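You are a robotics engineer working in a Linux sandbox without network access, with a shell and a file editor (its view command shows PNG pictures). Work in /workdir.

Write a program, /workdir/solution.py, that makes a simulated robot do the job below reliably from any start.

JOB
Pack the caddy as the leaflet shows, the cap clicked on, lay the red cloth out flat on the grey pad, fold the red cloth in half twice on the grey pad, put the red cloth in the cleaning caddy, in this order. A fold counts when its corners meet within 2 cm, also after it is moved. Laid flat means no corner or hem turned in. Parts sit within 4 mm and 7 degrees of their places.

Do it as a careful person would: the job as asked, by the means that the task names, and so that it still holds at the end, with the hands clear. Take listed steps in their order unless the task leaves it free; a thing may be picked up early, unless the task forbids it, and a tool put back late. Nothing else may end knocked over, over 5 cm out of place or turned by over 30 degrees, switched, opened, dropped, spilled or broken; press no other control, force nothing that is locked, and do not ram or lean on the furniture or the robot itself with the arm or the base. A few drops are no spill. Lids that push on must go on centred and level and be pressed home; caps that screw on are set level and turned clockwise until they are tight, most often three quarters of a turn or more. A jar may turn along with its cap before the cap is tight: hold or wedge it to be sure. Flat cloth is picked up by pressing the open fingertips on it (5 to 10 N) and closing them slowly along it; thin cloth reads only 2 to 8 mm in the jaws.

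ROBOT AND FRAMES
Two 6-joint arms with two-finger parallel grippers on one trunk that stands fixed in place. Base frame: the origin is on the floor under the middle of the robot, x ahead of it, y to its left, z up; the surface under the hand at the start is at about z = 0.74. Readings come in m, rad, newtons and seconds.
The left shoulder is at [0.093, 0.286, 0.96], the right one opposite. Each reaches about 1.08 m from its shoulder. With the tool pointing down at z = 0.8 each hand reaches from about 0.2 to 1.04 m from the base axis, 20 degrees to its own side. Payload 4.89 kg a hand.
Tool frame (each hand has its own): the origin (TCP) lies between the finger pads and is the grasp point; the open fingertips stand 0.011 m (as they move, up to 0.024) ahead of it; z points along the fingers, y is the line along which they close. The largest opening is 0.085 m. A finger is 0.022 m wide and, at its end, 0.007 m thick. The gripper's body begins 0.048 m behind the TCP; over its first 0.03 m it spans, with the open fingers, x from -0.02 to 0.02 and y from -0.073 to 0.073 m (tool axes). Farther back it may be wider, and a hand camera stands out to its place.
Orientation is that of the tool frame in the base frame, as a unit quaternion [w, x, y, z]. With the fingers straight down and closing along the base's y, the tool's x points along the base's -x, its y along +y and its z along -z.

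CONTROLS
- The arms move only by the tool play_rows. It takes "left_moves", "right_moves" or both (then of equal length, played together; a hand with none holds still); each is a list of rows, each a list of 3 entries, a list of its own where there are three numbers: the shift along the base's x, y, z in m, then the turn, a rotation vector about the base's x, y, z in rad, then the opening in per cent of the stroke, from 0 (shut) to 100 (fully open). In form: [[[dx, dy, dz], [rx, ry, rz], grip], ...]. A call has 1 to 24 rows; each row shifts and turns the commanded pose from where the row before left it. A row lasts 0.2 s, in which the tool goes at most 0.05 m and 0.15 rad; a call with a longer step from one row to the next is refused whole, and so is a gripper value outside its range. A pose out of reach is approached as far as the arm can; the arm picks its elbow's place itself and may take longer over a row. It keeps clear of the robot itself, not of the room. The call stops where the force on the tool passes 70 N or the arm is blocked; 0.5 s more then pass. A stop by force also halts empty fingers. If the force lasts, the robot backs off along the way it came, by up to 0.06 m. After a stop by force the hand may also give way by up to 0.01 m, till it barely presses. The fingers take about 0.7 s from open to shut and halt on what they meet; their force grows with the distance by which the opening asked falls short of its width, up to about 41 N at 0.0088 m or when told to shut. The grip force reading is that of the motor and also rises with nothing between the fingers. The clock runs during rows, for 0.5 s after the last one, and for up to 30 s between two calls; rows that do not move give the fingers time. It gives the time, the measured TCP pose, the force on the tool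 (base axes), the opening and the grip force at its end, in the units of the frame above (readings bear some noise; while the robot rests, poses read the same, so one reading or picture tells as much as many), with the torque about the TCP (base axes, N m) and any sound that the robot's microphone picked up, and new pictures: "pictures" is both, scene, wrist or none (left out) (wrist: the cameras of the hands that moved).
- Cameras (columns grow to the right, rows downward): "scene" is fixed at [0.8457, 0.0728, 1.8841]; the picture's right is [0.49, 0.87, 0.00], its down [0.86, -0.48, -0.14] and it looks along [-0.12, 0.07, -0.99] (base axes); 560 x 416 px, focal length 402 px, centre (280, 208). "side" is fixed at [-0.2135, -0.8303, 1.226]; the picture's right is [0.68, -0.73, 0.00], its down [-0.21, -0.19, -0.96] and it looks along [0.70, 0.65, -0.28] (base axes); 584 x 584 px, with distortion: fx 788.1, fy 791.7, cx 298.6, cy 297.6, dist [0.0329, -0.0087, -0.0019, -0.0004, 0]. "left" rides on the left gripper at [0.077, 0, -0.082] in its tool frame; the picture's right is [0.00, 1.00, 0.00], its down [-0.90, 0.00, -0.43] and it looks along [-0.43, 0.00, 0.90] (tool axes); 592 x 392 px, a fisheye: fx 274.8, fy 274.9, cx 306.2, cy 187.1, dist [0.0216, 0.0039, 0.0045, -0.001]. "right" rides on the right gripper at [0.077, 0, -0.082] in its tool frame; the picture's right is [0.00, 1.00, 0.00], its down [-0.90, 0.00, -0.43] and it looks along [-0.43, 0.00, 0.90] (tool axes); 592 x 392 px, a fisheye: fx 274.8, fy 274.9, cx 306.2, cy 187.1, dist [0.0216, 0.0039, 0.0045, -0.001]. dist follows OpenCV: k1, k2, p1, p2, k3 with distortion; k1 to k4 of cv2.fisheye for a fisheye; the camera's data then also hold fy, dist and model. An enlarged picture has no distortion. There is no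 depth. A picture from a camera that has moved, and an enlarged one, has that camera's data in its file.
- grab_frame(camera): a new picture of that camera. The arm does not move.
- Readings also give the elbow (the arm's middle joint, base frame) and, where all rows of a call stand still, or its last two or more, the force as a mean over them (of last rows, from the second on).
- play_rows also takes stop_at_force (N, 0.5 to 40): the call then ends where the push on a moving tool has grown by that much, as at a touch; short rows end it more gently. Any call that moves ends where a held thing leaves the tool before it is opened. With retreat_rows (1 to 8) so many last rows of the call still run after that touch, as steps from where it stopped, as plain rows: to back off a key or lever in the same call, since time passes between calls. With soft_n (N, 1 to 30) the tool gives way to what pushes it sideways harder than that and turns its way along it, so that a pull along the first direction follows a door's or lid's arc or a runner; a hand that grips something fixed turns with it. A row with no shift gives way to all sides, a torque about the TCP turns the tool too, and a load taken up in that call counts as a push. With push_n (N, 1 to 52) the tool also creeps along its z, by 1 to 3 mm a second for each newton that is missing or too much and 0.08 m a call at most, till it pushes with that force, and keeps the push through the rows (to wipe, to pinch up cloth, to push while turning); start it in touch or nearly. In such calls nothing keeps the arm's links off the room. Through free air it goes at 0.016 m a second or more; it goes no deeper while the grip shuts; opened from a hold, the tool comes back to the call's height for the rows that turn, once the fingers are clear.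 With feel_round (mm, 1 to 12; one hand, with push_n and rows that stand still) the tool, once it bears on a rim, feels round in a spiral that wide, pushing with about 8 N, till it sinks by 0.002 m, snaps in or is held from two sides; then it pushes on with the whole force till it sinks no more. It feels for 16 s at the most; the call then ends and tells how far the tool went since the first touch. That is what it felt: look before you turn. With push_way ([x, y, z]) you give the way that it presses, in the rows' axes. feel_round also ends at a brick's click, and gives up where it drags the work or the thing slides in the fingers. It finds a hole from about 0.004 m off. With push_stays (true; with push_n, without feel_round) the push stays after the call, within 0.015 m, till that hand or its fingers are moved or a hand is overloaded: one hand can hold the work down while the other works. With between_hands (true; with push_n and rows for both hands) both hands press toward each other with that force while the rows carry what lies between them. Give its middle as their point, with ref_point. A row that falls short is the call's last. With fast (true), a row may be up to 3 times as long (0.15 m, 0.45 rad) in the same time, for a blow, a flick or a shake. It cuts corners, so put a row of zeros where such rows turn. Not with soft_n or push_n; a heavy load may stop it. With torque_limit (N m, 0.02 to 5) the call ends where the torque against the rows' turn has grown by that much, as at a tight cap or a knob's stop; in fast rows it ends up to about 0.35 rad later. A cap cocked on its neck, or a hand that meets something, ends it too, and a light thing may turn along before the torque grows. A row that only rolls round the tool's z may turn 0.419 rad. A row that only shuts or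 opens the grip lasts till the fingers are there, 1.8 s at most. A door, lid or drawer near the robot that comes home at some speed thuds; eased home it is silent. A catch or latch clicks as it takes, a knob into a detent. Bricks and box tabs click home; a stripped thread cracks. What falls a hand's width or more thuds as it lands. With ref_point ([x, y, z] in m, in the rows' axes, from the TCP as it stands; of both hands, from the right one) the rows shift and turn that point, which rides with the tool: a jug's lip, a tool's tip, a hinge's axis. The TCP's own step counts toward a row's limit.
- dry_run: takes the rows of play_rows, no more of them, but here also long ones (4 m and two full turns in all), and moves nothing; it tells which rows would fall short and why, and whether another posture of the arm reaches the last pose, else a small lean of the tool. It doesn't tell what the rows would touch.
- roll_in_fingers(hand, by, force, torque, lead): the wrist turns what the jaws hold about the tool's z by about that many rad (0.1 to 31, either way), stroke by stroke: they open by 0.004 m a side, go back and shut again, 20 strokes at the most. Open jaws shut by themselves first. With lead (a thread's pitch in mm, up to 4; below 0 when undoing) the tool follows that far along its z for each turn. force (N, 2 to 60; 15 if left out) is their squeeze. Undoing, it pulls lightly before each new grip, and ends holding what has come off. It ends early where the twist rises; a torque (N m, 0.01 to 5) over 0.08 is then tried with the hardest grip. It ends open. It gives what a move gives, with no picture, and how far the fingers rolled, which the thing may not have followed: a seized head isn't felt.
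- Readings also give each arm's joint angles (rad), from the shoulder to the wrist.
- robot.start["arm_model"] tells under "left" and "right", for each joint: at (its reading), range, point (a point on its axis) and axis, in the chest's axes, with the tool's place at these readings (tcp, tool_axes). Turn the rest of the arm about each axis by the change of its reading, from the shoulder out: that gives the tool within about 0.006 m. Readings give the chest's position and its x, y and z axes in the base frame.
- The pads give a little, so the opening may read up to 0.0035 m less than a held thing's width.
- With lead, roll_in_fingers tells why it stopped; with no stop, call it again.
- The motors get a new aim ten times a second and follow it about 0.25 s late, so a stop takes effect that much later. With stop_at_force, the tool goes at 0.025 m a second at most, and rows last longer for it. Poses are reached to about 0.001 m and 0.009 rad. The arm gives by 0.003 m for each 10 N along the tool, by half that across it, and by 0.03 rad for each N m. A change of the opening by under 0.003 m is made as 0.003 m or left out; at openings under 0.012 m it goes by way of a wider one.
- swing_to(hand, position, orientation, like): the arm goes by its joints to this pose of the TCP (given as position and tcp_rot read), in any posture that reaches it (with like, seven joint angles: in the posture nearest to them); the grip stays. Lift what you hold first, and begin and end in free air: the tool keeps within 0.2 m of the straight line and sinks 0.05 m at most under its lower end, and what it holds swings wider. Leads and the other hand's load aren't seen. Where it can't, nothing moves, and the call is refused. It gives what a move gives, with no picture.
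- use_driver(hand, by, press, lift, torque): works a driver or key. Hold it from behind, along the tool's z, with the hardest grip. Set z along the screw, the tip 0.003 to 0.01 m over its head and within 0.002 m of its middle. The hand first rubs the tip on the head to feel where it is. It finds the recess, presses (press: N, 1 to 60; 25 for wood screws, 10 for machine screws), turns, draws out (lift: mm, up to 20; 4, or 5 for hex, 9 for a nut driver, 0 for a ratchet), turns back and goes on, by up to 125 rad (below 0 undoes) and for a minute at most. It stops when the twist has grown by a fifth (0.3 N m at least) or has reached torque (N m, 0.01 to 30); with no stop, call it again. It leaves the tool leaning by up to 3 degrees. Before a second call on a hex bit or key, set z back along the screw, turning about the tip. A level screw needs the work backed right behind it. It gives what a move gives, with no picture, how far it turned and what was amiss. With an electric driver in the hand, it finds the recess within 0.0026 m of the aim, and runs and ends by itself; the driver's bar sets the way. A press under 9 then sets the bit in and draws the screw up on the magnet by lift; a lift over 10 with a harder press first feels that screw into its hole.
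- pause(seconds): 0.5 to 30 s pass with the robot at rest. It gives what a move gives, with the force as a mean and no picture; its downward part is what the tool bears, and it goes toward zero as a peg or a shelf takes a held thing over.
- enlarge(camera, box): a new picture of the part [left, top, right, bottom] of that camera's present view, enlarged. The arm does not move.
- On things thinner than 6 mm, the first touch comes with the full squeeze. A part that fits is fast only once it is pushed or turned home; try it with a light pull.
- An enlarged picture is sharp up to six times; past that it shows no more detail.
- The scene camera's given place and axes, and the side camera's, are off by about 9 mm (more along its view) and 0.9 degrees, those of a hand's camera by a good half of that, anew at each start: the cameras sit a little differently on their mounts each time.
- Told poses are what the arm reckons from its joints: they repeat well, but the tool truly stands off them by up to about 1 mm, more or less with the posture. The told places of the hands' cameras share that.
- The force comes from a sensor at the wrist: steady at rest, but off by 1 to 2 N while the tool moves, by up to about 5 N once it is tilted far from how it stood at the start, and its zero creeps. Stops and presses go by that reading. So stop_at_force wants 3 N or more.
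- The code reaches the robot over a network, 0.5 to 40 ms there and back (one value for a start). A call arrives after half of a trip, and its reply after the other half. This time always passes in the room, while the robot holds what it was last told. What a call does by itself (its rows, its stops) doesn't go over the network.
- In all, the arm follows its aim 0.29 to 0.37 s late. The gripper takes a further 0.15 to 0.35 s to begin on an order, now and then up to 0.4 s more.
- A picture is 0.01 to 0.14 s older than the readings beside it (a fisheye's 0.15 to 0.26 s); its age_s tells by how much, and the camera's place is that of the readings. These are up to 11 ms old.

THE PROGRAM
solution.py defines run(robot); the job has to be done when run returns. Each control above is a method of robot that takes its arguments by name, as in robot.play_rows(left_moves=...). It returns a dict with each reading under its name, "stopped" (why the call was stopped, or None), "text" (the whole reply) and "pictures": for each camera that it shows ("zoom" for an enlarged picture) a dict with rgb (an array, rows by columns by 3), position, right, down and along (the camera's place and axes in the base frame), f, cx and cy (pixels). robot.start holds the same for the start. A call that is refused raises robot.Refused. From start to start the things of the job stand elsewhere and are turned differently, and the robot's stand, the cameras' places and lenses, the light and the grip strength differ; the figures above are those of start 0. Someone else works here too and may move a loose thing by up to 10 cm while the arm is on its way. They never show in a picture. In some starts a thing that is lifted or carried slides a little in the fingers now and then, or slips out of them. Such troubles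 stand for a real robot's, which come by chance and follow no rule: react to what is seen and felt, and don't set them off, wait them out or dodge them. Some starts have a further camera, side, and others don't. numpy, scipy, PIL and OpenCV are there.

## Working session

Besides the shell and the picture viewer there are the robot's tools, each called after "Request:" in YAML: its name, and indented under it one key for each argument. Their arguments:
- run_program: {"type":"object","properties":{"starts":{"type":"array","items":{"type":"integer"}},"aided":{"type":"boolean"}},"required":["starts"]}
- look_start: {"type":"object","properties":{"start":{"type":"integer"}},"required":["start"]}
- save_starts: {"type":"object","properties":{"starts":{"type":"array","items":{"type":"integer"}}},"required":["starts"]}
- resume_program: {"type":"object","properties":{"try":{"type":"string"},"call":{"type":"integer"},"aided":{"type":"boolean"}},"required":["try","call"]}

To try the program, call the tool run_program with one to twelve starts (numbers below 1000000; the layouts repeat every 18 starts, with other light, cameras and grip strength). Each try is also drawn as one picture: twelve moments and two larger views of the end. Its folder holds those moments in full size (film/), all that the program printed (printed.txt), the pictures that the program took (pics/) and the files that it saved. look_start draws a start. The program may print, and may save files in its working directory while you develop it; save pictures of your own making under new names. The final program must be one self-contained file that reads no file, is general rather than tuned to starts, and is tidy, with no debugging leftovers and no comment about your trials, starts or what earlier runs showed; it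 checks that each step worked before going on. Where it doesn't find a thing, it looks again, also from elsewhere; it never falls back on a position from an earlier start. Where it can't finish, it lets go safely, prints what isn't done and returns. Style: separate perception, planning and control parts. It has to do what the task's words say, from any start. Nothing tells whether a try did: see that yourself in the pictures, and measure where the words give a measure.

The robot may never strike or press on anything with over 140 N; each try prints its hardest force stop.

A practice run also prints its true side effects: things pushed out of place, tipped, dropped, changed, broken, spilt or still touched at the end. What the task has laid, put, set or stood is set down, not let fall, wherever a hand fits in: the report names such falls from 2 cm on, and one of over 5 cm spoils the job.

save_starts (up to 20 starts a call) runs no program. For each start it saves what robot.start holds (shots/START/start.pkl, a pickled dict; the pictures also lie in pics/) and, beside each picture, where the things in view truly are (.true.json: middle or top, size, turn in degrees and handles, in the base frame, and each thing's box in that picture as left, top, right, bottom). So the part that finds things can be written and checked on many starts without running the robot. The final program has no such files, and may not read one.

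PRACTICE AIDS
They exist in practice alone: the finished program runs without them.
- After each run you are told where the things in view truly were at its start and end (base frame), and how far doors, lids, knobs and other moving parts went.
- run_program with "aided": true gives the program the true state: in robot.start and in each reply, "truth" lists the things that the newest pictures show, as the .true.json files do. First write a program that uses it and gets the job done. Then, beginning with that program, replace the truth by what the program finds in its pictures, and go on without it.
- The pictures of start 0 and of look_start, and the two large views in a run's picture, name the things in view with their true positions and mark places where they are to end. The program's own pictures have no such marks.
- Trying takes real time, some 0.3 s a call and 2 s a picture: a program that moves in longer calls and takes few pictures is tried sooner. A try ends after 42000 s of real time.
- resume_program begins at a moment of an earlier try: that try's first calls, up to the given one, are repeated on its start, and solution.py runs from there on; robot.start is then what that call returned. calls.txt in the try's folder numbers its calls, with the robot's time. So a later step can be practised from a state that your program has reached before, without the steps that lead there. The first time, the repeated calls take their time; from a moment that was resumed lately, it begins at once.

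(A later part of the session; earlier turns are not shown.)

```bash
cd /workdir/dev; cat src/40_cloth.py src/90_job.py; cat mk.py; cat dbg.py
```

```text
# ======================================================================================
# Perception: the cloth
# ======================================================================================

CLOTH_SIDE = 0.296
# With no, one and two folds: by how much a side may be short or long, and the outline uneven.
TOLERANCES = ((0.008, 0.012, 0.007), (0.008, 0.013, 0.008), (0.012, 0.015, 0.012))


def disc(radius):
    return cv2.getStructuringElement(cv2.MORPH_ELLIPSE, (2 * radius + 1,) * 2)


class Edge:
    """A stretch of the cloth's outline, with a point for each millimetre and the cloth on its left."""

    def __init__(self, line, merit=0.0):
        self.line, self.merit = line, merit
        self.length = Sheet.STEP * (len(line) - 1)

    def at(self, run):
        """The point this far along, and the way out of the cloth there."""
        index = int(np.clip(run / Sheet.STEP, 0, len(self.line) - 1))
        near = self.line[max(index - 22, 0):index + 23]
        return self.line[index], np.cross(unit(near[-1] - near[0]), UP)


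class Sheet:
    """The cloth as one view shows it, laid onto a level plane; share is how much of it lies open."""

    STEP = 0.001

    def __init__(self, view, centre, size, table):
        self.plan = Plan(centre, size, self.STEP)
        self.rgb = cv2.GaussianBlur(self.plan.picture(view), (0, 0), 0.8)
        self.colours = Colours(self.rgb)
        self.seen = self.plan.seen(view) & within(table, self.plan.points, -0.004)
        self.mask = self.segment()
        self.share = self.mask.sum() * (self.STEP / CLOTH_SIDE) ** 2
        self.outline = np.zeros((0, 3))
        if self.share:
            contour = cv2.findContours(self.mask, cv2.RETR_EXTERNAL, cv2.CHAIN_APPROX_NONE)[0][0]
            self.outline = self.evenly(self.plan.point(contour[:, 0]))

    def segment(self):
        """The checks that are red or pink, and the white ones among and beside them."""
        colours = self.colours
        pink = cv2.morphologyEx((colours.pink & self.seen).astype(np.uint8), cv2.MORPH_OPEN, disc(1))
        labels, count = ndimage.label(cv2.morphologyEx(pink, cv2.MORPH_CLOSE, disc(10)))
        sizes = np.bincount(labels.ravel(), minlength=2)[1:]
        if sizes.max() * self.STEP ** 2 < 0.001:
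            return np.zeros_like(pink)
        core = ndimage.binary_fill_holes(labels == 1 + sizes.argmax()).astype(np.uint8)
        weight = (core & pink).astype(np.float32)
        red = self.rgb[..., 0]
        usual = cv2.blur(red * weight, (61, 61)) / (cv2.blur(weight, (61, 61)) + 1e-6)
        white = ((red > 0.72 * usual) & (colours.redness > -0.1) & ~colours.wood & ~colours.yellow
                 & (cv2.dilate(core, disc(22)) > 0) & self.seen)
        mask = cv2.morphologyEx((white | (weight > 0)).astype(np.uint8), cv2.MORPH_OPEN, disc(1))
        mask = cv2.morphologyEx(mask | cv2.erode(core, disc(5)), cv2.MORPH_CLOSE, disc(2))
        labels, _ = ndimage.label(mask)
        return ndimage.binary_fill_holes(
            labels == 1 + np.bincount(labels.ravel())[1:].argmax()).astype(np.uint8)

    def evenly(self, points):
        """A closed line, smoothed, counterclockwise and with a point for each millimetre."""
        points = ndimage.gaussian_filter1d(points, 1.2, axis=0, mode="wrap")
        if np.cross(points - points.mean(0), np.roll(points, -1, 0) - points)[:, 2].sum() < 0:
            points = points[::-1]
        points = np.vstack([points, points[:1]])
        run = np.append(0.0, np.cumsum(np.linalg.norm(np.diff(points, axis=0), axis=1)))
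        return np.column_stack([np.interp(np.arange(0, run[-1], self.STEP), run, c) for c in points.T])

    def bends(self, reach=16):
        """By how much the outline turns left round each of its points."""
        line = self.outline
        ahead, behind = np.roll(line, -reach, 0) - line, line - np.roll(line, reach, 0)
        return np.arctan2(np.cross(behind, ahead)[:, 2], (behind * ahead).sum(1))

    def alignment(self):
        """0 to 1 for each point of the outline: how well the checks run along it, as at a hem."""
        line = ndimage.gaussian_filter1d(self.outline, 6, axis=0, mode="wrap")
        inward = np.cross(UP, np.roll(line, -1, 0) - np.roll(line, 1, 0))
        inward /= np.linalg.norm(inward, axis=1, keepdims=True)
        cells = self.plan.cell(line[:, None] + np.arange(0.003, 0.0245, self.STEP)[:, None] * inward[:, None])
        strip = cv2.remap(self.colours.redness.astype(np.float32), *np.float32(cells.transpose(2, 0, 1)),
                          cv2.INTER_LINEAR)

        def along(values):
            return ndimage.uniform_filter1d(values, 43, axis=0, mode="wrap")

        base = along(strip).mean(1) ** 2
        stripes = along(strip).var(1) * np.maximum(along(strip.mean(1) ** 2) - base, 0.0)
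        return 2 * np.sqrt(stripes) / (along((strip ** 2).mean(1)) - base + 1e-9)

    def hems(self):
        """Stretches of the outline that are hems rather than folds, the best first."""
        count, bends = len(self.outline), self.bends()
        peaks = (bends == ndimage.maximum_filter1d(bends, 21, mode="wrap")) & (bends > 0.55)
        worth = np.clip(self.alignment() - 0.55, -0.2, 0.25) / 0.25
        worth[peaks & (bends > 1.15) | (bends < -1.0)] = -count
        line, peaks, hems = np.vstack([self.outline] * 3), np.flatnonzero(np.tile(peaks, 3)), []
        first, size = np.meshgrid(np.arange(count, 2 * count, 2), np.arange(60, min(300, count // 2), 2))
        early, late = line[first + 30] - line[first], line[first + size] - line[first + size - 30]
        least = 0.7 if self.share > 0.35 else 0.15
        straight = (early * late).sum(-1) > least * (early ** 2).sum(-1)
        while first.size:
            total = np.cumsum(np.tile(worth, 3))
            merits = np.where(straight, total[first + size] - total[first - 1], 0.0)
            if merits.max() < 25:
                break
            a, b = first.flat[merits.argmax()], (first + size).flat[merits.argmax()]
            worth[np.arange(a, b) % count] = -count
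            a = min(peaks[(peaks > a - 36) & (peaks < a + 10)], key=lambda i: abs(i - a), default=a)
            b = min(peaks[(peaks < b + 36) & (peaks > b - 10)], key=lambda i: abs(i - b), default=b)
            hems.append(Edge(line[a:b + 1], self.STEP * merits.max()))
        return hems

    def tips(self, shunned=None):
        """Where the outline juts out; first what looks like a corner and is far from the shunned point."""
        bends, aligned = self.bends(25), self.alignment()
        peaks = np.flatnonzero((bends == ndimage.maximum_filter1d(bends, 41, mode="wrap")) & (bends > 0.5))
        scores = np.minimum(bends, 1.6) + np.roll(aligned, 28) + np.roll(aligned, -28)
        if shunned is not None:
            scores += 10 * np.linalg.norm(self.outline - shunned, axis=1)
        return self.outline[peaks[np.argsort(-scores[peaks])]]

    def ends(self):
        """The two points of the outline that lie farthest apart."""
        points = self.outline[::3]
        return points[list(np.unravel_index(cdist(points, points).argmax(), (len(points),) * 2))]

    def depth(self, points):
        """How far inside the outline the points lie; below zero outside."""
        cells = np.clip(self.plan.cell(points).round().astype(int), 0, len(self.mask) - 1)
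        return (np.where(self.mask[cells[:, 1], cells[:, 0]] > 0, 1.0, -1.0)
                * cdist(np.asarray(points)[:, :2], self.outline[:, :2]).min(1))


class Quad:
    """Four straight edges fitted to a sheet's outline; edge i runs from corner i to the next."""

    def __init__(self, sheet):
        self.sheet, line = sheet, sheet.outline
        middle, _, angle = cv2.minAreaRect((1000 * line[:, :2]).astype(np.float32))
        middle = at_height(np.array(middle) / 1000, sheet.plan.z)
        self.outs, offsets = [], []
        for quarter in range(4):
            out = heading(wrap(math.radians(angle), math.pi / 2) + quarter * math.pi / 2)
            depth, across = (line - middle) @ out, (line - middle) @ np.cross(UP, out)
            near = (depth > 0.6 * depth.max()) & (np.abs(across) < 0.85 * np.abs(across).max())
            depth, across, weights = depth[near], across[near], np.ones(near.sum())
            for scale in (0.008, 0.004, 0.002, 0.002):
                slope, offset = np.polyfit(across, depth, 1, w=weights)
                inside = offset + slope * across - depth
                weights = 1 / (1 + (inside / np.where(inside > 0, scale, 2 * scale)) ** 2)
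            self.outs.append(unit(out - slope * np.cross(UP, out)))
            offsets.append(self.outs[-1] @ (middle + offset * out))
        self.corners = np.array([at_height(np.linalg.solve(
            [self.outs[i - 1][:2], self.outs[i][:2]], [offsets[i - 1], offsets[i]]), middle[2])
            for i in range(4)])
        self.middle = self.corners.mean(0)
        self.lengths = np.linalg.norm(np.roll(self.corners, -1, 0) - self.corners, axis=1)
        self.blunt = cdist(self.corners, line).min(1)
        inside = np.array(offsets) - line @ np.transpose(self.outs)
        self.dents = np.array([inside[inside.argmin(1) == i, i].max(initial=0.0) for i in range(4)])
        self.bulge = -inside.min()

    def midpoint(self, edge):
        return (self.corners[edge] + self.corners[(edge + 1) % 4]) / 2

    def flaw(self, folds):
        """Why this is not the whole cloth, lying neatly and folded across these edges; None if it is."""
        wanted = np.full(4, CLOTH_SIDE)
        for edge in folds:
            wanted[[(edge - 1) % 4, (edge + 1) % 4]] /= 2
        under, over, ragged = TOLERANCES[len(folds)]
        if (wanted - self.lengths).max() > under or (self.lengths - wanted).max() > over:
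            return "its sides measure %s mm" % np.round(1000 * self.lengths).astype(int).tolist()
        if max(self.dents.max(), self.bulge, self.blunt.max() - 0.001) > ragged:
            return "its outline is ragged"
        return None
# ======================================================================================
# The job
# ======================================================================================

class Job:
    """Takes the steps in their order, and keeps the list of what is still to do."""

    CLOTH_STEPS = ["lay the cloth flat", "fold it once", "fold it again", "put it in the caddy"]

    def __init__(self, robot):
        room = Room()
        self.rig = Rig(robot, room)
        self.survey = Survey(self.rig, room)
        self.packer = Packer(self.rig, room, self.survey)
        self.folder = Folder(self.rig, room, self.survey)
        self.to_do = ["pack the " + part.name for part in PARTS] + self.CLOTH_STEPS

    def work(self):
        self.survey.begin()
        checkpoint(self.rig, "begin")  #D
        for part in PARTS:
            self.survey.overview()
            self.packer.pack(part)
            self.to_do.pop(0)
            checkpoint(self.rig, part.name.split()[-1])  #D
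        for _ in range(4):
            self.to_do = list(self.CLOTH_STEPS)
            try:
                return self.see_to_cloth()
            except Trouble as trouble:
                print("Starting afresh with the cloth, as %s." % trouble)
                log("TROUBLE afresh", trouble)  #D
                self.folder.free_hands()
        raise Trouble("the cloth does not come out right")

    def see_to_cloth(self):
        quad, spine = self.folder.lay_flat(), None
        checkpoint(self.rig, "flat")  #D
        for _ in range(2):
            self.to_do.pop(0)
            quad, spine = self.folder.fold(quad, spine)
        self.to_do.pop(0)
        self.folder.stow(quad, spine)
        self.to_do.pop(0)

    def let_go(self):
        """Sets down what the hands hold and takes them clear, as far as that can be done."""
        worker = self.packer if len(self.to_do) > len(self.CLOTH_STEPS) else self.folder
        for step in (worker.free_hands, self.rig.park):
            try:
                step()
            except Trouble as trouble:
                print("While letting go: %s." % trouble)


def run(robot):
    debug_start(robot)  #D
    job = Job(robot)
    try:
        job.work()
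    except Trouble as trouble:
        log("GIVING UP", trouble)  #D
        print("Giving up, as %s." % trouble)
        job.let_go()
    except Exception: log(traceback.format_exc())  #D
    print("Not done: %s." % ", ".join(job.to_do) if job.to_do else "The job is done.")
"""mk.py run cp body.py : build a resumable test"""
import sys,pickle,subprocess
d=open(f'/workdir/runs/{sys.argv[1]}/cp_{sys.argv[2]}.pkl','rb').read()
body=open(sys.argv[3]).read()
open('/tmp/body.py','w').write('CP=%r\n'%d+'''
def run(robot):
    open('cp.pkl','wb').write(CP)
    try:
        room, rig, survey = resumed(robot, 'cp.pkl'); LIMIT[0] = rig.reading['time_s'] + 500
        body(rig, room, survey)
    except Exception:
        log(traceback.format_exc())
'''+body)
subprocess.run(['python3','build.py','dbg.py','/tmp/body.py'])
import pickle, time, traceback
np.set_printoptions(precision=4, suppress=True, linewidth=170)
T0 = time.time(); TRUE = {}; NPIC = [0]; LASTPIC = [0]
def log(*a):
    with open('log.txt', 'a') as f: print(*a, file=f)
def keep(name, obj): pickle.dump(obj, open(name + '.pkl', 'wb'))
def note(reply):
    for t in reply.get('truth', []) or []:
        TRUE[t['name'], 'centre' in t] = t
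def truth(name, centre=True): return TRUE.get((name, centre))
def pictured(rig, cam, reply):
    note(reply); NPIC[0] += 1; LASTPIC[0] = next(iter(reply["pictures"].values()))
LIMIT = [700]
def played(rig, paths, count, options):
    r = rig.reading
    if time.time() - T0 > LIMIT[0]: raise RuntimeError('time limit')
    extra = [l[:170] for l in r['text'].split('\n') if l.strip() and not l.startswith(('left_', 'right_', 'chest', 'time_s', 'left joints', 'right joints', 'stopped', 'truth'))]
    log('    t%.1f' % r['time_s'], count, {k: v for k, v in options.items() if k != 'push_way'} or '', *['%s %s gap %.1f gf %.0f F %s' % (h[0], rig.pose(h).p, 1000 * rig.gap(h), r[h + '_grip_force'], rig.force(h).round(1)) for h in paths], 'STOP ' + r['stopped'][:130] if r['stopped'] else '', extra or '')
def off(rig, part, pose):
    t = truth(part.name)
    if not t: return ''
    return 'err %s tilt %.1f/%s' % (((pose.p - t['centre']) * 1000).round(1), math.degrees(math.acos(min(1, abs(pose.R[2, 2])))), t.get('tilt'))
def caddy_off(rig, pose):
    t = truth('cleaning caddy')
    if not t: return ''
    return 'err %s yaw %.1f/%s' % (((pose.raised(0.021).p - t['centre']) * 1000).round(1), math.degrees(bearing(pose.R[:, 0])), t.get('yaw'))
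def told(s):
    r = s.room
    log('overview caddy', caddy_off(s.rig, r.caddy), 'heap', r.heap and (r.heap.pose.p, r.heap.half), *['\n    %s %s' % (p.name, off(s.rig, p, q)) for p, q in r.loose.items()])
def where(rig, hand, part, tag):
    ld = rig.loads[hand]
    log('  at', tag, 'seat off', ((rig.pose(hand) @ ld[1]).p - rig.room.seat(part).p) * 1000 if ld else (rig.pose(hand).p - rig.room.seat(part).p) * 1000, 'T', rig.reading[hand + '_ft_torque'])
def checkpoint(rig, name):
    r = rig.room
    keep('cp_' + name, dict(cams={n: (c.correction.p, c.correction.R, c.gains) for n, c in rig.cameras.items()}, pad=(r.pad.p, r.pad.R), outline=r.outline, **({'caddy': (r.caddy.p, r.caddy.R)} if r.caddy else {}), packed=[p.name for p in r.packed], t=rig.reading['time_s']))
    log('CHECKPOINT', name, 't', rig.reading['time_s'], 'pics', NPIC[0], 'real', round(time.time() - T0))
def resumed(robot, cp):
    """rig for a resumed run; cp is a checkpoint pickle"""
    d = pickle.load(open(cp, 'rb'))
    robot.start['pictures'] = {}
    for n in HANDS + ('scene',):
        r = robot.grab_frame(camera=n); note(r); robot.start['pictures'][n] = r['pictures'][n]
    room = Room(); rig = Rig(robot, room); survey = Survey(rig, room)
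    for n, (p, R, g) in d['cams'].items():
        rig.cameras[n].correction = Pose(p, R); rig.cameras[n].gains = g
    room.pad = Pose(*d['pad']); room.packed = {p for p in PARTS if p.name in d['packed']}
    scene = View(rig.cameras['scene'], robot.start['pictures']['scene'], np.vstack([rig.balls(h) for h in HANDS]))
    room.outline = d.get('outline', None)
    if room.outline is None: room.outline = spot_table(scene, room.pad)
    room.leaflet = spot_leaflet(scene, room.pad); room.caddy = Pose(*d['caddy']) if 'caddy' in d else Caddy.spot(scene, room.table)
    for h in HANDS:
        if rig.gap(h) < 0.008: rig.asked[h] = 0.0
    return room, rig, survey
NSHEET = [0]
def true_corners(rig):
    t = truth('red cloth')
    return (np.array(t['own_corners']), t['lies_open']) if t and 'own_corners' in t else (np.zeros((0, 3)), 0)
def sheet_seen(rig, S, tag=''):
    tc, opened = true_corners(rig); NSHEET[0] += 1
    im = np.clip(S.rgb * 200 / np.percentile(S.rgb[S.mask > 0], 95), 0, 255).astype(np.uint8).copy()
    cv2.polylines(im, [S.plan.cell(S.outline).round().astype(np.int32)], True, (255, 255, 0), 1)
    im = np.ascontiguousarray(im.transpose(1, 0, 2)[::-1, ::-1]); H, W = im.shape[:2]
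    def px(p): c = S.plan.cell(p); return (int(W - 1 - c[1]), int(H - 1 - c[0]))
    for e, col in zip(S.hems(), [(0, 255, 0), (255, 160, 0), (60, 60, 255)]): cv2.polylines(im, [np.array([px(p) for p in e.line], np.int32)], False, col, 2)
    keep('sheet%02d' % NSHEET[0], dict(rgb=S.rgb.astype(np.float16), seen=S.seen, origin=S.plan.origin, z=S.plan.z, true=tc))
    for p in tc: cv2.circle(im, px(p), 4, (0, 255, 255), 2)
    cv2.putText(im, '%s %.0f%% true %.0f t%.0f' % (tag, 100 * S.share, 100 * opened if opened <= 1.5 else opened, rig.reading['time_s']), (5, 22), 0, 0.7, (255, 255, 0), 2)
    cv2.imwrite('sheet%02d.png' % NSHEET[0], im[..., ::-1])
    log('SHEET', NSHEET[0], tag, 'area %.3f' % S.share, 'true', opened, (1000 * tc).round().astype(int).tolist(), 'hems', ['%.0f/%.0f' % (1000 * e.length, 1000 * e.merit) for e in S.hems()], 't%.0f' % rig.reading['time_s'], 'real', round(time.time() - T0))
def side_shot(rig, p, size=0.5):
    try:
        r = rig.robot.grab_frame(camera='side') if 'side' not in SIDE else None
        if r: SIDE['side'] = r['pictures']['side']
        q = SIDE['side']; L = Lens(q); e = told_pose(q); u = L.pixels(e.inverse().apply(p)); h = L.f[0] * size / 2 / np.linalg.norm(p - e.p)
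        u = np.clip(u, h, L.size - h); r = rig.robot.enlarge(camera='side', box=[int(v) for v in (*(u - h), *(u + h))]); note(r); return r
    except Exception as ex:
        r = rig.robot.grab_frame(camera='scene'); note(r); return r
SIDE = {}
def tips_vs_corners(rig, hands):
    tc, _ = true_corners(rig); out = []
    for h in hands:
        tip = rig.pose(h) @ Pose([0, 0, 0.024])
        if len(tc):
            k = np.linalg.norm(tc - tip.p, axis=1).argmin(); out.append('%s gap %.1f gf %.0f corner%d in tool %s' % (h[0], 1000 * rig.gap(h), rig.squeeze(h), k, (1000 * tip.inverse().apply(tc[k])).round(0)))
        else: out.append('%s gap %.1f gf %.0f' % (h[0], 1000 * rig.gap(h), rig.squeeze(h)))
    return out
def pinched(rig, holds):
    log('  PINCHED', ['%s gap %.1f gf %.0f' % (h[0], 1000 * rig.gap(h), rig.squeeze(h)) for h in holds])
def planned(f, c):
    log('  PLAN cost %.1f way %s' % (c.cost, c.way.round(1)), 'FLIP' * getattr(c, 'flip', 0), *['%s %s yaw %.2f lean %.2f draw %.0f -> %s swing %.2f lean %.2f' % (h[0], x.p.round(3), x.yaw, np.linalg.norm(x.tilt), 1000 * x.draw, c.end[h].p.round(3), c.end[h].yaw - x.yaw, np.linalg.norm(c.end[h].tilt)) for h, x in c.start.items()])
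    fn = 'sheet%02d.png' % f.shown if hasattr(f, 'shown') else None
    if fn:
        im = cv2.imread(fn); H, W = im.shape[:2]
        def px(p): q = f.sheet.plan.cell(p); return (int(W - 1 - q[1]), int(H - 1 - q[0]))
        for x in c.start.values():
            o = x.opened().p
            for s in (1, -1): cv2.line(im, px(o + s * 0.024 * x.line + 0.011 * heading(x.yaw)), px(o + s * 0.024 * x.line - 0.011 * heading(x.yaw)), (255, 0, 255), 5)
        cv2.imwrite(fn, im)
def hung(rig, span):
    m = (rig.pose('left').p + rig.pose('right').p) / 2; m = m if m[0] > 0.5 else rig.room.pad.p
    r = side_shot(rig, at_height(m, (m[2] + 0.74) / 2), 0.55 if m[2] > 1 else 0.4); NSHEET[0] += 1
    cv2.imwrite('sheet%02d.png' % NSHEET[0], next(iter(r['pictures'].values()))['rgb'][..., ::-1])
    log('  HUNG span %.3f' % span, *tips_vs_corners(rig, HANDS), [rig.force(h).round(1) for h in HANDS])
NTIP = [0]; TIPS = [True]
def tipshot(rig, hands, tag, dz=0.0, size=0.09):
    if not TIPS[0]: return
    for h in hands:
        p = rig.pose(h).apply([0, 0, 0.022]) + dz * UP
        rig.zoom(h, p, size); NTIP[0] += 1
        cv2.imwrite('tip%02d_%03d_%s_%s.png' % (NSHEET[0], NTIP[0], h[0], tag), LASTPIC[0]['rgb'][..., ::-1])
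def corners_now(rig, tag):
    rig.rest(); note(rig.robot.grab_frame(camera='scene')); tc, o = true_corners(rig)
    log('  CORNERS', tag, 't%.0f' % rig.reading['time_s'], o, (tc * 1000).round().astype(int).tolist()); return tc
def quad_seen(f, tag):
    sheet = f.inspect(); q = Quad(sheet); sheet_seen(f.rig, sheet, tag); f.sheet = sheet; f.shown = NSHEET[0]
    log('  QUAD', (q.corners[:, :2] * 1000).round().astype(int).tolist(), 'len', (q.lengths * 1000).round(), 'blunt', (q.blunt * 1000).round(), 'dents', (q.dents * 1000).round(), 'bulge %.0f' % (1000 * q.bulge))
    return q
def balance(rig, h):
    q = rig.pose(h); F = rig.force(h); T = np.array(rig.reading[h + '_ft_torque'])
    return 'F %.1f off %.0f z %.4f' % (F[2], 1000 * (T @ q.R[:, 0]) / -max(F[2], 1), q.apply([0, 0, finger_reach(rig.gap(h))])[2])
def corner_spread(rig):
    tc, o = true_corners(rig); d = cdist(tc, tc)
    return 'pairs 01 %.0f 12 %.0f 23 %.0f 30 %.0f 02 %.0f 13 %.0f' % tuple(1000 * d[a, b] for a, b in ((0, 1), (1, 2), (2, 3), (3, 0), (0, 2), (1, 3)))
def shot(rig, tag, p=None, size=0.3):
    rig.rest(); r = side_shot(rig, rig.room.pad.p + 0.03 * UP if p is None else p, size); NTIP[0] += 1
    cv2.imwrite('tip%02d_%03d_side_%s.png' % (NSHEET[0], NTIP[0], tag), next(iter(r['pictures'].values()))['rgb'][..., ::-1])
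    tc, o = true_corners(rig); log('  SHOT', tag, o, (tc * 1000).round().astype(int).tolist(), truth('red cloth').get('top_z'), ['%s gap %.1f gf %.0f' % (h[0], 1000 * rig.gap(h), rig.squeeze(h)) for h in HANDS])
def inspected(f, sheet):
    sheet_seen(f.rig, sheet); f.sheet = sheet; f.shown = NSHEET[0]
    try:
        q = Quad(sheet)
        log('  QUAD', (q.corners[:, :2] * 1000).round().astype(int).tolist(), 'len', (q.lengths * 1000).round(), 'blunt', (q.blunt * 1000).round(), 'dents', (q.dents * 1000).round(), 'bulge %.0f' % (1000 * q.bulge))
    except Exception as e: log('  QUAD failed', e)
def debug_start(robot):
    import os, re
    note(robot.start); cwd = os.getcwd(); m = re.search(r'start(\d+)', cwd)
    key = np.round(robot.start['pictures']['scene']['position'], 4).tolist()
    n = min(KEYS, key=lambda k: np.linalg.norm(np.array(KEYS[k]) - key)) if KEYS else -1
    P.update(VARIANTS.get(n, {})); LIMIT[0] = TIME_LIMIT
    log('START', n, cwd, key, P)
KEYS, VARIANTS, TIME_LIMIT = {}, {}, 1300
```

```bash
cd /workdir/dev; cat src/70_ctl.py src/55_room.py src/50_kin.py src/00_head.py
```

```text
# ======================================================================================
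# Control: the robot's motions and senses
# ======================================================================================

ROW_SHIFT, ROW_TURN, ROWS_PER_CALL = 0.046, 0.144, 24
PARKING = {"left": Pose([0.45, 0.5, 1.05], tool_axes()), "right": Pose([0.45, -0.5, 1.05], tool_axes())}


def other_hand(hand):
    return HANDS[hand == HANDS[0]]


class Rig:
    """Keeps the newest readings, turns poses into rows and takes the pictures."""

    def __init__(self, robot, room):
        self.robot, self.room = robot, room
        self.reading = robot.start
        chest = np.array(robot.start["chest position"])
        self.arms = {h: ArmModel(robot.start["arm_model"][h], chest) for h in HANDS}
        self.cameras = {name: Camera(name, robot.start["pictures"][name],
                                     self.pose(name) if name in HANDS else None)
                        for name in HANDS + ("scene",)}
        self.asked = {h: self.gap(h) for h in HANDS}
        self.loads = dict.fromkeys(HANDS)
        self.still = True

    def pose(self, hand):
        w, x, y, z = self.reading[hand + "_tcp_rot"]
        return Pose(self.reading[hand + "_position"], Rotation.from_quat([x, y, z, w]).as_matrix())

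    def gap(self, hand):
        return self.reading[hand + "_finger_gap"]

    def force(self, hand):
        return np.array(self.reading[hand + "_wrist_force"])

    def squeeze(self, hand):
        return self.reading[hand + "_grip_force"]

    def heard(self, *sounds):
        return any(line.startswith("heard") and sound in line
                   for line in self.reading["text"].splitlines() for sound in sounds)

    def balls(self, hand):
        return self.arms[hand].balls(self.pose(hand), self.gap(hand))

    def play(self, paths, gaps=None, **options):
        """Plays one row for each pose of the hands' paths; tells whether a touch ended it."""
        count = len(next(iter(paths.values())))
        gaps = {h: np.broadcast_to((gaps or {}).get(h, self.asked[h]), count) for h in paths}
        last = {h: self.pose(h) for h in paths}
        for hand, path in paths.items():
            if not all(self.arms[hand].reaches(pose, 0.001) for pose in path):
                raise Trouble("the %s hand cannot reach along its path" % hand)
        for first in range(0, count, ROWS_PER_CALL):
            moves = {}
            for hand, path in paths.items():
                rows = []
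                for i in range(first, min(first + ROWS_PER_CALL, count)):
                    self.asked[hand] = float(np.clip(gaps[hand][i], 0.0, STROKE))
                    rows.append([(path[i].p - last[hand].p).tolist(),
                                 turn_between(last[hand].R, path[i].R).tolist(),
                                 100.0 * self.asked[hand] / STROKE])
                    last[hand] = path[i]
                moves[hand + "_moves"] = rows
            try:
                self.reading, self.still = self.robot.play_rows(**moves, **options), False
            except self.robot.Refused as refusal:
                raise Trouble("the robot refused a move: %s" % refusal) from refusal
            played(self, paths, count, options)  #D
            reason = self.reading["stopped"]
            if reason and ("as much as was asked" in reason
                           or "feel_round" in options and "left the tool" not in reason):
                return True
            if reason:
                raise Stopped(reason)
        return False

    def move(self, goals, gaps=None, step=ROW_SHIFT, **options):
        """Moves the hands together along straight lines through their lists of poses."""
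        goals = {h: [self.pose(h)] + (g if isinstance(g, list) else [g]) for h, g in goals.items()}
        paths = {h: [] for h in goals}
        for leg in range(1, len(next(iter(goals.values())))):
            count = 1
            for poses in goals.values():
                a, b = poses[leg - 1], poses[leg]
                count = max(count, math.ceil(np.linalg.norm(b.p - a.p) / step),
                            math.ceil(np.linalg.norm(turn_between(a.R, b.R)) / ROW_TURN))
            for hand, poses in goals.items():
                paths[hand] += [poses[leg - 1].toward(poses[leg], (i + 1) / count)
                                for i in range(count)]
        return self.play(paths, gaps, **options)

    def grip(self, gaps, rows=1, **options):
        """Takes the fingers to these openings, in so many rows."""
        return self.play({h: [self.pose(h)] * rows for h in gaps},
                         {h: np.linspace(self.asked[h], g, rows + 1)[1:] for h, g in gaps.items()},
                         **options)

    def travel(self, hand, goal, gap=None):
        """Takes the hand, with what it holds, round the obstacles to the goal."""
        widest = max(self.gap(hand), gap or 0.0)
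        route = plan_route(self.arms[hand], self.pose(hand), goal, widest, self.room,
                           self.balls(other_hand(hand)), self.loads[hand])
        self.move({hand: route}, None if gap is None else {hand: gap})

    def parked(self, hand):
        return np.linalg.norm(self.pose(hand).p - PARKING[hand].p) < 0.01

    def park(self, *hands):
        """Takes the hands out of each other's way and out of the scene camera's view."""
        for hand in sorted(hands or HANDS, key=lambda h: self.pose(h).p[0]):
            if not self.parked(hand):
                self.travel(hand, PARKING[hand])

    def rest(self, seconds=0.5):
        self.reading, self.still = self.robot.pause(seconds=seconds), True

    def view(self, camera, take, key):
        if not self.still:
            self.rest()
        balls = [self.balls(hand) for hand in HANDS if hand != camera]
        if camera in HANDS:
            tool, own = self.pose(camera), placed_balls(self.pose(camera), self.gap(camera))
            balls.append(own[tool.inverse().apply(own[:, :3])[:, 2] > -0.06])
        blockers = np.vstack(balls) + [0.0, 0.0, 0.0, 0.002]
        reply = take()
        pictured(self, camera, reply)  #D
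        return View(self.cameras[camera], reply["pictures"][key], blockers)

    def look(self, camera):
        return self.view(camera, lambda: self.robot.grab_frame(camera=camera), camera)

    def zoom(self, camera, point, size):
        """An enlarged view that is about this high (m) at the point."""
        own = self.cameras[camera]
        eye = (self.pose(camera) @ own.mount if camera in HANDS else own.mount) @ own.correction
        shape = np.array([1.0, 1.0]) if camera in HANDS else own.lens.size / own.lens.size[1]
        half = min(own.lens.f[0] * math.atan(size / 2 / np.linalg.norm(point - eye.p)), 190.0) * shape
        middle = np.clip(own.lens.pixels(eye.inverse().apply(point)), half, own.lens.size - half)
        box = [int(v) for v in np.concatenate([middle - half, middle + half])]
        return self.view(camera, lambda: self.robot.enlarge(camera=camera, box=box), "zoom")
SLIDE = 0.03


class Room:
    """What stands where, as far as it is known."""

    SEATS = {part: Pose(socket + UP * (middle - Caddy.SOCKET_DEPTH), turn(UP * math.pi / 2))
             for part, socket, middle in ((BOTTLE, Caddy.ROUND_SOCKET, 0.063),
                                          (CAP, Caddy.ROUND_SOCKET, 0.116),
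                                          (ERASER, Caddy.WIDE_SOCKET, 0.0425),
                                          (BRUSH, Caddy.SMALL_SOCKET, 0.0675))}

    def __init__(self):
        self.pad = self.caddy = self.leaflet = self.heap = self.outline = None
        self.loose = {}
        self.packed = set()

    @property
    def table(self):
        return self.pad.p[2] - Pad.THICKNESS

    @property
    def brink(self):
        """How far before the pad's middle the table ends."""
        runs = np.arange(Pad.SIDE / 2, 0.4, 0.002)
        return runs[within(self.outline, self.pad.apply(np.outer(runs, [-1.0, 0.0, 0.0])))].max(initial=runs[0])

    def seat(self, part):
        return self.caddy @ self.SEATS[part]

    def level_at(self, points):
        """Height of the table, the pad or the caddy under the points."""
        level = np.where((np.abs(self.pad.inverse().apply(points)[..., :2]) < Pad.SIDE / 2).all(-1),
                         self.pad.p[2], self.table)
        if self.caddy is None:
            return level
        local = self.caddy.inverse().apply(points)[..., :2]
        floor = np.where(local[..., 0] > Caddy.SIZE[0] / 2 - Caddy.BLOCK, Caddy.HEIGHT, Caddy.FLOOR)
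        return np.where((np.abs(local) < np.array(Caddy.SIZE) / 2).all(-1), self.table + floor, level)

    def part_boxes(self, without=None):
        poses = {**self.loose, **{part: self.seat(part) for part in self.packed}}
        return [box for part, pose in poses.items() if part is not without
                for box in part.boxes(pose)]

    def boxes(self, without=None, cloth=True):
        """All that stands up from the table."""
        return (self.part_boxes(without) + ([] if self.caddy is None else Caddy.boxes(self.caddy))
                + [box for box in (self.leaflet, self.heap if cloth else None) if box is not None])


def glide(arm, a, b):
    """Close poses from a to b, along which the wrist stays inside its range."""
    tilt = np.cross(a.R[:, 2], b.R[:, 2])
    tilt = unit(tilt) * math.atan2(np.linalg.norm(tilt), a.R[:, 2] @ b.R[:, 2])
    first, last = arm.roll(a), arm.roll(b)

    def between(count):
        return [arm.rolled(a.p + t * (b.p - a.p), turn(t * tilt) @ a.R[:, 2], first + t * (last - first))
                for t in np.arange(count + 1) / count]

    rough = between(8)
    swing = max(np.linalg.norm(turn_between(p.R, q.R)) for p, q in zip(rough, rough[1:])) * 8
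    return between(max(1, math.ceil(np.linalg.norm(b.p - a.p) / 0.038), math.ceil(swing / 0.125)))[1:]


def plan_route(arm, start, goal, gap, room, other_arm, load=None):
    """A path from start to goal that keeps clear and low; load is (part, its pose in the tool)."""
    boxes = Boxes(room.boxes(without=load and load[0]))

    def clearance(pose):
        balls = arm.balls(pose, gap)
        if load:
            balls = np.vstack([balls, load[0].balls_at((pose @ load[1]).raised(-SLIDE / 2))])
        return min(boxes.gap(balls), (balls[:, 2] - balls[:, 3]).min() - room.pad.p[2],
                   ball_gap(balls, other_arm) - 0.01)

    def lifted(pose, height):
        return arm.drawn_in(Pose(at_height(pose.p, height), pose.R))

    def least_height(pose, margin):
        return next((z for z in np.arange(pose.p[2], 1.3, 0.015)
                     if clearance(lifted(pose, z)) > margin), np.inf)

    def route(track, margin):
        """The track, raised over what is in its way."""
        needs = [min(margin, at_start + 0.25 * np.linalg.norm(q.p - start.p),
                     at_goal + 0.25 * np.linalg.norm(q.p - goal.p)) for q in track]
        heights = np.array([least_height(q, need) for q, need in zip(track, needs)])
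        if not np.isfinite(heights).all():
            return None
        bumps = np.where(heights > [q.p[2] for q in track], heights, 0.0)
        apart = np.abs(np.subtract.outer(*[np.arange(len(track))] * 2))
        heights = np.maximum(heights, (bumps - 0.025 * np.maximum(apart - 1, 0)).max(1))
        path = [start] + [lifted(q, z) for q, z in zip(track, heights)] + [goal]
        needs = [at_start] + needs + [at_goal]
        for a, b, need in zip(path, path[1:], np.minimum(needs[:-1], needs[1:])):
            if not arm.reaches(b, 0.003) or clearance(a.toward(b, 0.5)) < min(need, 0.012) - 0.002:
                return None
        return [b for a, b in zip(path, path[1:])
                if np.linalg.norm(b.p - a.p) + np.abs(b.R - a.R).max() > 1e-4] or [goal]

    at_start, at_goal = clearance(start) - 0.002, clearance(goal) - 0.002
    direct = [start] + glide(arm, start, goal)
    hubs = [arm.drawn_in(direct[len(direct) // 2], inward) for inward in (0.12, 0.25)]
    tracks = [direct] + [[start] + glide(arm, start, hub) + glide(arm, hub, goal) for hub in hubs]
    for margin in (0.028, 0.012):
        routes = []
        for track in tracks:
            routes += filter(None, [route(track, margin)])
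            if routes and not load:
                break
        if routes:
            return min(routes, key=lambda r: sum(q.p[2] - room.table for q in r))
    raise Trouble("no free way for the hand")


def plan_look(arm, mount, target, distance, room, yaws=(0.0, 0.6, -0.6, 1.2, -1.2), leans=None):
    """A pose from which the hand's camera looks at the target from this far; None if there is none."""
    boxes = Boxes(room.boxes())
    for lean in np.arange(-0.2, 0.9, 0.1) if leans is None else leans:
        for yaw in yaws:
            R = tool_axes(arm.outward(target) + yaw, lean)
            pose = Pose(target - R @ (distance * mount.R[:, 2] + mount.p), R)
            if arm.reaches(pose, 0.02) and boxes.gap(arm.balls(pose, STROKE)) > 0.035:
                return pose
    return None
# ======================================================================================
# Planning: what the arms reach and what they would touch
# ======================================================================================

def finger_reach(gap):
    """How far the fingertips stand ahead of the TCP at this opening."""
    return 0.024 - 0.013 * (min(gap, STROKE) / STROKE) ** 2.4


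@functools.lru_cache(maxsize=64)
def hand_balls(gap):
    """Balls (x, y, z, radius) that fill the gripper and its camera, in tool axes."""
    tip, side = finger_reach(gap), gap / 2
    balls = [(0.0, 0.0, z, 0.041) for z in (-0.095, -0.13, -0.17, -0.21, -0.25)]
    balls += [(0.084, 0.0, -0.095, 0.024), (0.055, 0.0, -0.11, 0.014), (-0.04, 0.0, -0.085, 0.02),
              (0.0, 0.0, -0.068, 0.022)]
    for y in (1, -1):
        for x in (0.006, -0.006):
            balls += [(x, y * (side + 0.004), tip - back, 0.005) for back in (0.005, 0.014)]
        balls += [(0.0, y * (side + 0.007), tip - 0.03, 0.012),
                  (0.0, y * (side + 0.014), tip - 0.05, 0.017),
                  (0.0, y * (0.034 + side * 0.5), -0.055, 0.02),
                  (0.0, y * 0.048, -0.08, 0.022)]
    return np.array(balls)


def placed_balls(tool, gap):
    balls = hand_balls(round(gap, 3))
    return np.column_stack([tool.apply(balls[:, :3]), balls[:, 3]])


def ball_gap(a, b):
    """The least free distance between two sets of balls."""
    if not len(a) or not len(b):
        return 1.0
    return float((cdist(a[:, :3], b[:, :3]) - a[:, 3:] - b[:, 3]).min())


class ArmModel:
    """Closed-form posture of one arm for a tool pose, with the elbow up."""

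    def __init__(self, model, chest):
        point, axis = np.array(model["point"]), np.array(model["axis"])
        across = unit(axis[1])
        in_plane = np.eye(3) - np.outer(across, across)
        self.base = chest + point[0]
        self.offset = (point[5] - point[0]) @ across
        self.upper = np.linalg.norm(in_plane @ (point[3] - point[1]))
        self.fore = np.linalg.norm(in_plane @ (point[4] - point[3]))
        self.link = abs((point[6] - point[5]) @ unit(axis[5]))
        self.hand = abs((np.array(model["tcp"]) - point[5]) @ unit(axis[6]))
        self.roll_limit = model["range"][6][1]

    def wrist(self, pose):
        """The wrist's place, its link's direction, the axis across the arm, the forearm's end."""
        ax, ay, az = pose.R[:, 2]
        wrist = pose.p - self.hand * pose.R[:, 2] - self.base
        radius = max(math.hypot(wrist[0], wrist[1]), abs(self.offset) + 1e-3)
        swing = bearing(wrist) - math.asin(self.offset / radius)
        cx, cy = -math.sin(swing), math.cos(swing)
        link = np.array([-az * cy, az * cx, ax * cy - ay * cx])
        across = np.array([cx, cy, 0.0])
        return wrist, link, across, wrist - self.link * unit(link) - self.offset * across

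    def posture(self, pose):
        """Spare length of the arm (m), roll of the wrist, its bend off the singular pose."""
        _, link, _, joint = self.wrist(pose)
        roll = math.atan2(link @ pose.R[:, 1], -link @ pose.R[:, 0])
        return self.upper + self.fore - np.linalg.norm(joint), roll, np.linalg.norm(link)

    def roll(self, pose):
        return self.posture(pose)[1]

    def reaches(self, pose, spare=0.012):
        left, roll, bend = self.posture(pose)
        return spare < left < 0.55 and abs(roll) < self.roll_limit - 0.05 and bend > 0.35

    def balls(self, pose, gap):
        """Balls that fill the hand, the wrist and the arm."""
        wrist, link, across, joint = self.wrist(pose)
        link = unit(link)
        span = min(np.linalg.norm(joint), self.upper + self.fore - 1e-6)
        along = (span ** 2 + self.upper ** 2 - self.fore ** 2) / (2 * span)
        elbow = unit(joint) * along + np.cross(unit(joint), across) * math.sqrt(
            max(self.upper ** 2 - along ** 2, 0.0))
        inward = self.offset * across
        bend = wrist - self.link * link
        links = ((wrist, bend - 0.02 * link, 0.042, 4), (bend, joint - 0.15 * inward, 0.042, 5),
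                 (joint, elbow, 0.045, 9), (elbow, elbow + inward * 1.1, 0.062, 4),
                 (elbow + inward, inward, 0.06, 7))
        parts = [np.column_stack([np.linspace(a, b, n) + self.base, np.full(n, r)])
                 for a, b, r, n in links]
        return np.vstack([placed_balls(pose, gap)] + parts)

    def rolled(self, point, along, roll):
        """The pose at this point, with the fingers along this direction and the wrist at this roll."""
        link = unit(self.wrist(Pose(point, np.column_stack([along] * 3)))[1])
        x = -math.cos(roll) * link - math.sin(roll) * np.cross(along, link)
        return Pose(point, np.column_stack([x, np.cross(along, x), along]))

    def drawn_in(self, pose, least=0.0):
        """The pose, shifted toward the arm's base by that much or as far as it takes to reach it."""
        spare, roll, _ = self.posture(pose)
        if spare > 0.006 and not least:
            return pose
        inward = unit(at_height(self.base - pose.p, 0.0))
        for shift in np.arange(least, 0.5, 0.01):
            near = self.rolled(pose.p + shift * inward, pose.R[:, 2], roll)
            if self.posture(near)[0] > 0.006:
                break
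        return near

    def outward(self, point):
        """The heading in which the hand points when the arm stretches to this point."""
        away = np.asarray(point)[:2] - self.base[:2]
        return bearing(away) - 0.5 * math.asin(self.offset / np.linalg.norm(away))

    def easy_pose(self, point, yaw=None, least=0.0, spare=0.02):
        """The most upright pose at this point that the arm reaches."""
        yaw = self.outward(point) if yaw is None else yaw
        for lean in np.arange(least, 1.45, 0.03):
            pose = Pose(point, tool_axes(yaw, lean))
            if self.reaches(pose, spare):
                return pose
        return None
"""Pack the cleaning caddy, then spread, fold and stow the red cloth."""

import copy
import functools
import heapq
import itertools
import math

import cv2
import numpy as np
from scipy import ndimage
from scipy.spatial import ConvexHull
from scipy.spatial.distance import cdist
from scipy.spatial.transform import Rotation

HANDS = ("left", "right")
STROKE = 0.085
UP = np.array([0.0, 0.0, 1.0])


class Trouble(Exception):
    """A step cannot go on as planned."""


class Stopped(Trouble):
    """The robot ended a motion early."""
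```

```bash
cd /workdir/runs; ls -d 031_* | tr '\n' ' '; echo; for s in 1 3 8 9 12 13 2 6; do echo "=== $s"; grep -E "^START" 031_start$s/log.txt | cut -c1-260 | sed 's/.*{/{/'; grep -E "SHOT|FOLD|STOWED|CHECKPOINT (flat|fold)" 031_start$s/log.txt | cut -c1-190; done
```

```text
031_start0 031_start1 031_start10 031_start12 031_start13 031_start17 031_start2 031_start3 031_start5 031_start6 031_start8 031_start9 
=== 1
{'deep': 0.025, 'tip': 0.016, 'gap2': 0.06, 'ridge': 0.07, 'slope': 0.42, 'comb': 1, 'rel1': (0.045, -0.003), 'rel2': (0.04, 0.012), 'stow': 'y', 'ends': 1}
CHECKPOINT flat t 724.6 pics 93 real 3228
  SHOT up 0.1 [[543, 25, 779], [519, 22, 775], [516, -273, 776], [535, -268, 782]] 0.923 ['l gap 2.9 gf 4', 'r gap 2.9 gf 7']
  SHOT comb 0.22 [[598, 25, 663], [573, 22, 662], [577, -274, 661], [583, -268, 665]] 0.79 ['l gap 2.9 gf 4', 'r gap 2.9 gf 7']
  SHOT down 0.5 [[668, 26, 745], [669, 22, 756], [668, -274, 754], [669, -269, 752]] 0.764 ['l gap 2.9 gf 4', 'r gap 2.9 gf 7']
FOLD 1 None pairs 01 12 12 296 23 5 30 295 02 300 13 291
CHECKPOINT fold1 t 780.5 pics 96 real 3651
  SHOT up 0.1 [[524, -37, 801], [546, -34, 815], [519, -45, 801], [521, -47, 800]] 0.946 ['l gap 4.4 gf 30', 'r gap 3.3 gf 30']
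  SHOT comb 0.14 [[571, -32, 692], [591, -31, 702], [562, -32, 699], [566, -40, 693]] 0.812 ['l gap 4.4 gf 30', 'r gap 3.3 gf 31']
  SHOT down 0.23 [[703, -29, 753], [717, -28, 746], [702, -30, 755], [700, -36, 755]] 0.792 ['l gap 4.8 gf 31', 'r gap 3.3 gf 31']
FOLD 2 None pairs 01 16 12 18 23 5 30 7 02 2 13 21
CHECKPOINT fold2 t 845.9 pics 100 real 4321
  SHOT ferry 0.08 [[797, -263, 797], [782, -286, 795], [811, -249, 822], [788, -254, 799]] 0.953 ['l gap 22.4 gf 0', 'r gap 3.3 gf 30']
  SHOT down 0.24 [[798, -344, 763], [801, -341, 752], [812, -358, 753], [788, -343, 769]] 0.774 ['l gap 22.4 gf 0', 'r gap 3.3 gf 31']
  SHOT stowed 0.26 [[798, -344, 764], [801, -341, 752], [812, -358, 752], [788, -343, 769]] 0.769 ['l gap 22.4 gf 0', 'r gap 42.0 gf 0']
STOWED pairs 01 13 12 20 23 33 30 11 02 23 13 21
=== 3
{'deep': 0.025, 'tip': 0.016, 'gap2': 0.06, 'ridge': 0.07, 'slope': 0.42, 'comb': 0, 'rel1': (0.045, -0.003), 'rel2': (0.045, -0.003), 'stow': 'y', 'ends': 0}
CHECKPOINT flat t 476.6 pics 70 real 1721
  SHOT up 0.1 [[938, 259, 807], [928, 259, 795], [639, 278, 776], [648, 279, 776]] 0.935 ['l gap 2.8 gf 8', 'r gap 2.8 gf 5']
  SHOT comb 0.22 [[934, 162, 741], [925, 160, 741], [634, 167, 745], [640, 175, 747]] 0.873 ['l gap 2.8 gf 8', 'r gap 2.8 gf 5']
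  SHOT down 0.5 [[931, 54, 746], [923, 53, 745], [631, 50, 748], [637, 51, 753]] 0.763 ['l gap 2.8 gf 8', 'r gap 2.8 gf 5']
FOLD 1 None pairs 01 8 12 292 23 8 30 294 02 300 13 286
CHECKPOINT fold1 t 542.4 pics 73 real 2136
  SHOT up 0.08 [[536, 63, 806], [536, 57, 799], [521, 56, 798], [518, 54, 805]] 0.946 ['l gap 4.4 gf 34', 'r gap 3.2 gf 34']
  SHOT comb 0.14 [[582, 67, 700], [580, 62, 696], [569, 62, 695], [566, 61, 705]] 0.812 ['l gap 3.9 gf 34', 'r gap 3.2 gf 34']
  SHOT down 0.23 [[702, 67, 745], [696, 62, 747], [693, 63, 751], [701, 62, 757]] 0.787 ['l gap 5.3 gf 34', 'r gap 3.2 gf 34']
FOLD 2 its sides measure [150, 158, 169, 149] mm pairs 01 9 12 6 23 35 30 27 02 12 13 34
CHECKPOINT fold2 t 601.8 pics 77 real 2753
=== 8
{'deep': 0.032, 'tip': 0.016, 'gap2': 0.06, 'ridge': 0.07, 'slope': 0.42, 'comb': 1, 'rel1': (0.045, -0.003), 'rel2': (0.045, -0.003), 'stow': 'x', 'ends': 1}
CHECKPOINT flat t 693.6 pics 92 real 2581
  SHOT up 0.09 [[530, 121, 778], [539, 119, 775], [544, -170, 781], [519, -166, 775]] 0.923 ['l gap 2.9 gf 4', 'r gap 2.9 gf 7']
  SHOT comb 0.24 [[583, 121, 667], [589, 119, 662], [590, -171, 669], [571, -168, 666]] 0.79 ['l gap 2.9 gf 3', 'r gap 2.9 gf 6']
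  SHOT down 0.5 [[670, 121, 753], [666, 120, 745], [670, -172, 745], [666, -169, 748]] 0.763 ['l gap 2.9 gf 3', 'r gap 2.9 gf 6']
FOLD 1 None pairs 01 9 12 292 23 6 30 289 02 293 13 288
CHECKPOINT fold1 t 751.2 pics 95 real 3073
  SHOT up 0.08 [[527, 51, 807], [518, 53, 800], [516, 57, 803], [502, 54, 813]] 0.946 ['l gap 4.0 gf 34', 'r gap 3.2 gf 34']
  SHOT comb 0.13 [[580, 67, 705], [575, 64, 696], [574, 65, 699], [567, 67, 712]] 0.81 ['l gap 4.0 gf 33', 'r gap 3.2 gf 34']
  SHOT down 0.22 [[710, 68, 746], [701, 65, 746], [703, 66, 747], [712, 70, 753]] 0.787 ['l gap 4.0 gf 33', 'r gap 3.6 gf 34']
FOLD 2 its sides measure [149, 155, 167, 147] mm pairs 01 11 12 4 23 30 30 24 02 7 13 34
CHECKPOINT fold2 t 815.9 pics 99 real 3687
=== 9
{'deep': 0.025, 'tip': 0.016, 'gap2': 0.06, 'ridge': 0.07, 'slope': 0.42, 'comb': 0, 'rel1': (0.045, -0.003), 'rel2': (0.04, 0.012), 'stow': 'x', 'ends': 0}
CHECKPOINT flat t 467.3 pics 68 real 1713
  SHOT up 0.09 [[939, 274, 802], [933, 267, 795], [641, 269, 779], [645, 281, 775]] 0.934 ['l gap 2.3 gf 21', 'r gap 2.3 gf 20']
  SHOT comb 0.22 [[932, 164, 743], [927, 158, 741], [634, 164, 741], [637, 173, 741]] 0.872 ['l gap 2.3 gf 21', 'r gap 2.3 gf 21']
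  SHOT down 0.5 [[929, 52, 748], [925, 50, 745], [631, 51, 745], [632, 53, 750]] 0.763 ['l gap 2.3 gf 21', 'r gap 2.3 gf 21']
FOLD 1 None pairs 01 4 12 294 23 5 30 296 02 297 13 293
CHECKPOINT fold1 t 529.9 pics 71 real 2084
  SHOT up 0.07 [[538, 58, 800], [526, 56, 792], [524, 55, 792], [514, 60, 800]] 0.94 ['l gap 4.9 gf 21', 'r gap 4.3 gf 5']
  SHOT comb 0.13 [[584, 64, 685], [578, 60, 680], [576, 59, 680], [567, 64, 691]] 0.806 ['l gap 4.3 gf 21', 'r gap 4.3 gf 5']
  SHOT down 0.24 [[691, 65, 745], [686, 61, 745], [685, 60, 747], [692, 63, 755]] 0.781 ['l gap 5.2 gf 21', 'r gap 4.3 gf 5']
FOLD 2 None pairs 01 6 12 2 23 11 30 9 02 8 13 10
CHECKPOINT fold2 t 601.9 pics 75 real 2816
  SHOT ferry 0.14 [[551, -295, 794], [596, -358, 702], [477, -357, 710], [525, -303, 806]] 0.95 ['l gap 21.6 gf 0', 'r gap 10.1 gf 20']
  SHOT down 0.3 [[620, -289, 785], [594, -311, 683], [551, -398, 714], [630, -309, 790]] 0.791 ['l gap 21.6 gf 0', 'r gap 9.5 gf 19']
  SHOT stowed 0.3 [[620, -289, 786], [594, -310, 683], [552, -398, 710], [630, -309, 790]] 0.791 ['l gap 21.6 gf 0', 'r gap 23.6 gf 0']
STOWED pairs 01 108 12 101 23 143 30 23 02 149 13 113
=== 12
{'deep': 0.025, 'tip': 0.01, 'gap2': 0.06, 'ridge': 0.07, 'slope': 0.42, 'comb': 1, 'rel1': (0.045, -0.003), 'rel2': (0.045, -0.003), 'stow': 'y', 'ends': 1}
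CHECKPOINT flat t 656.1 pics 84 real 3395
  SHOT up 0.1 [[524, -172, 777], [528, -170, 778], [528, 127, 780], [528, 124, 776]] 0.924 ['l gap 2.8 gf 11', 'r gap 2.4 gf 11']
  SHOT comb 0.24 [[575, -171, 666], [581, -168, 664], [576, 128, 669], [575, 126, 667]] 0.791 ['l gap 2.8 gf 12', 'r gap 2.4 gf 11']
  SHOT down 0.5 [[667, -172, 746], [666, -170, 745], [669, 128, 751], [668, 125, 752]] 0.764 ['l gap 2.8 gf 11', 'r gap 2.4 gf 12']
FOLD 1 None pairs 01 2 12 298 23 3 30 297 02 300 13 295
CHECKPOINT fold1 t 714.1 pics 87 real 3845
  SHOT up 0.08 [[549, -77, 829], [545, -72, 827], [528, -77, 827], [527, -79, 840]] 0.974 ['l gap 3.2 gf 44', 'r gap 3.6 gf 44']
  SHOT comb 0.15 [[580, -81, 721], [574, -78, 723], [569, -83, 727], [575, -85, 737]] 0.835 ['l gap 3.2 gf 44', 'r gap 3.6 gf 45']
  SHOT down 0.2 [[723, -81, 746], [722, -78, 747], [722, -84, 754], [728, -84, 754]] 0.808 ['l gap 3.2 gf 44', 'r gap 4.0 gf 44']
FOLD 2 None pairs 01 4 12 9 23 9 30 13 02 11 13 12
CHECKPOINT fold2 t 811.6 pics 91 real 4920
=== 13
{'deep': 0.032, 'tip': 0.016, 'gap2': 0.06, 'ridge': 0.07, 'slope': 0.42, 'comb': 1, 'rel1': (0.045, -0.003), 'rel2': (0.04, 0.012), 'stow': 'x', 'ends': 0}
=== 2
{'deep': 0.025, 'tip': 0.016, 'gap2': 0.06, 'ridge': 0.07, 'slope': 0.42, 'comb': 1, 'rel1': (0.045, -0.003), 'rel2': (0.02, 0.035), 'stow': 'x', 'ends': 1}
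=== 6
{'deep': 0.025, 'tip': 0.016, 'gap2': 0.06, 'ridge': 0.07, 'slope': 0.42, 'comb': 1, 'rel1': (0.04, 0.012), 'rel2': (0.02, 0.035), 'stow': 'y', 'ends': 0}
```

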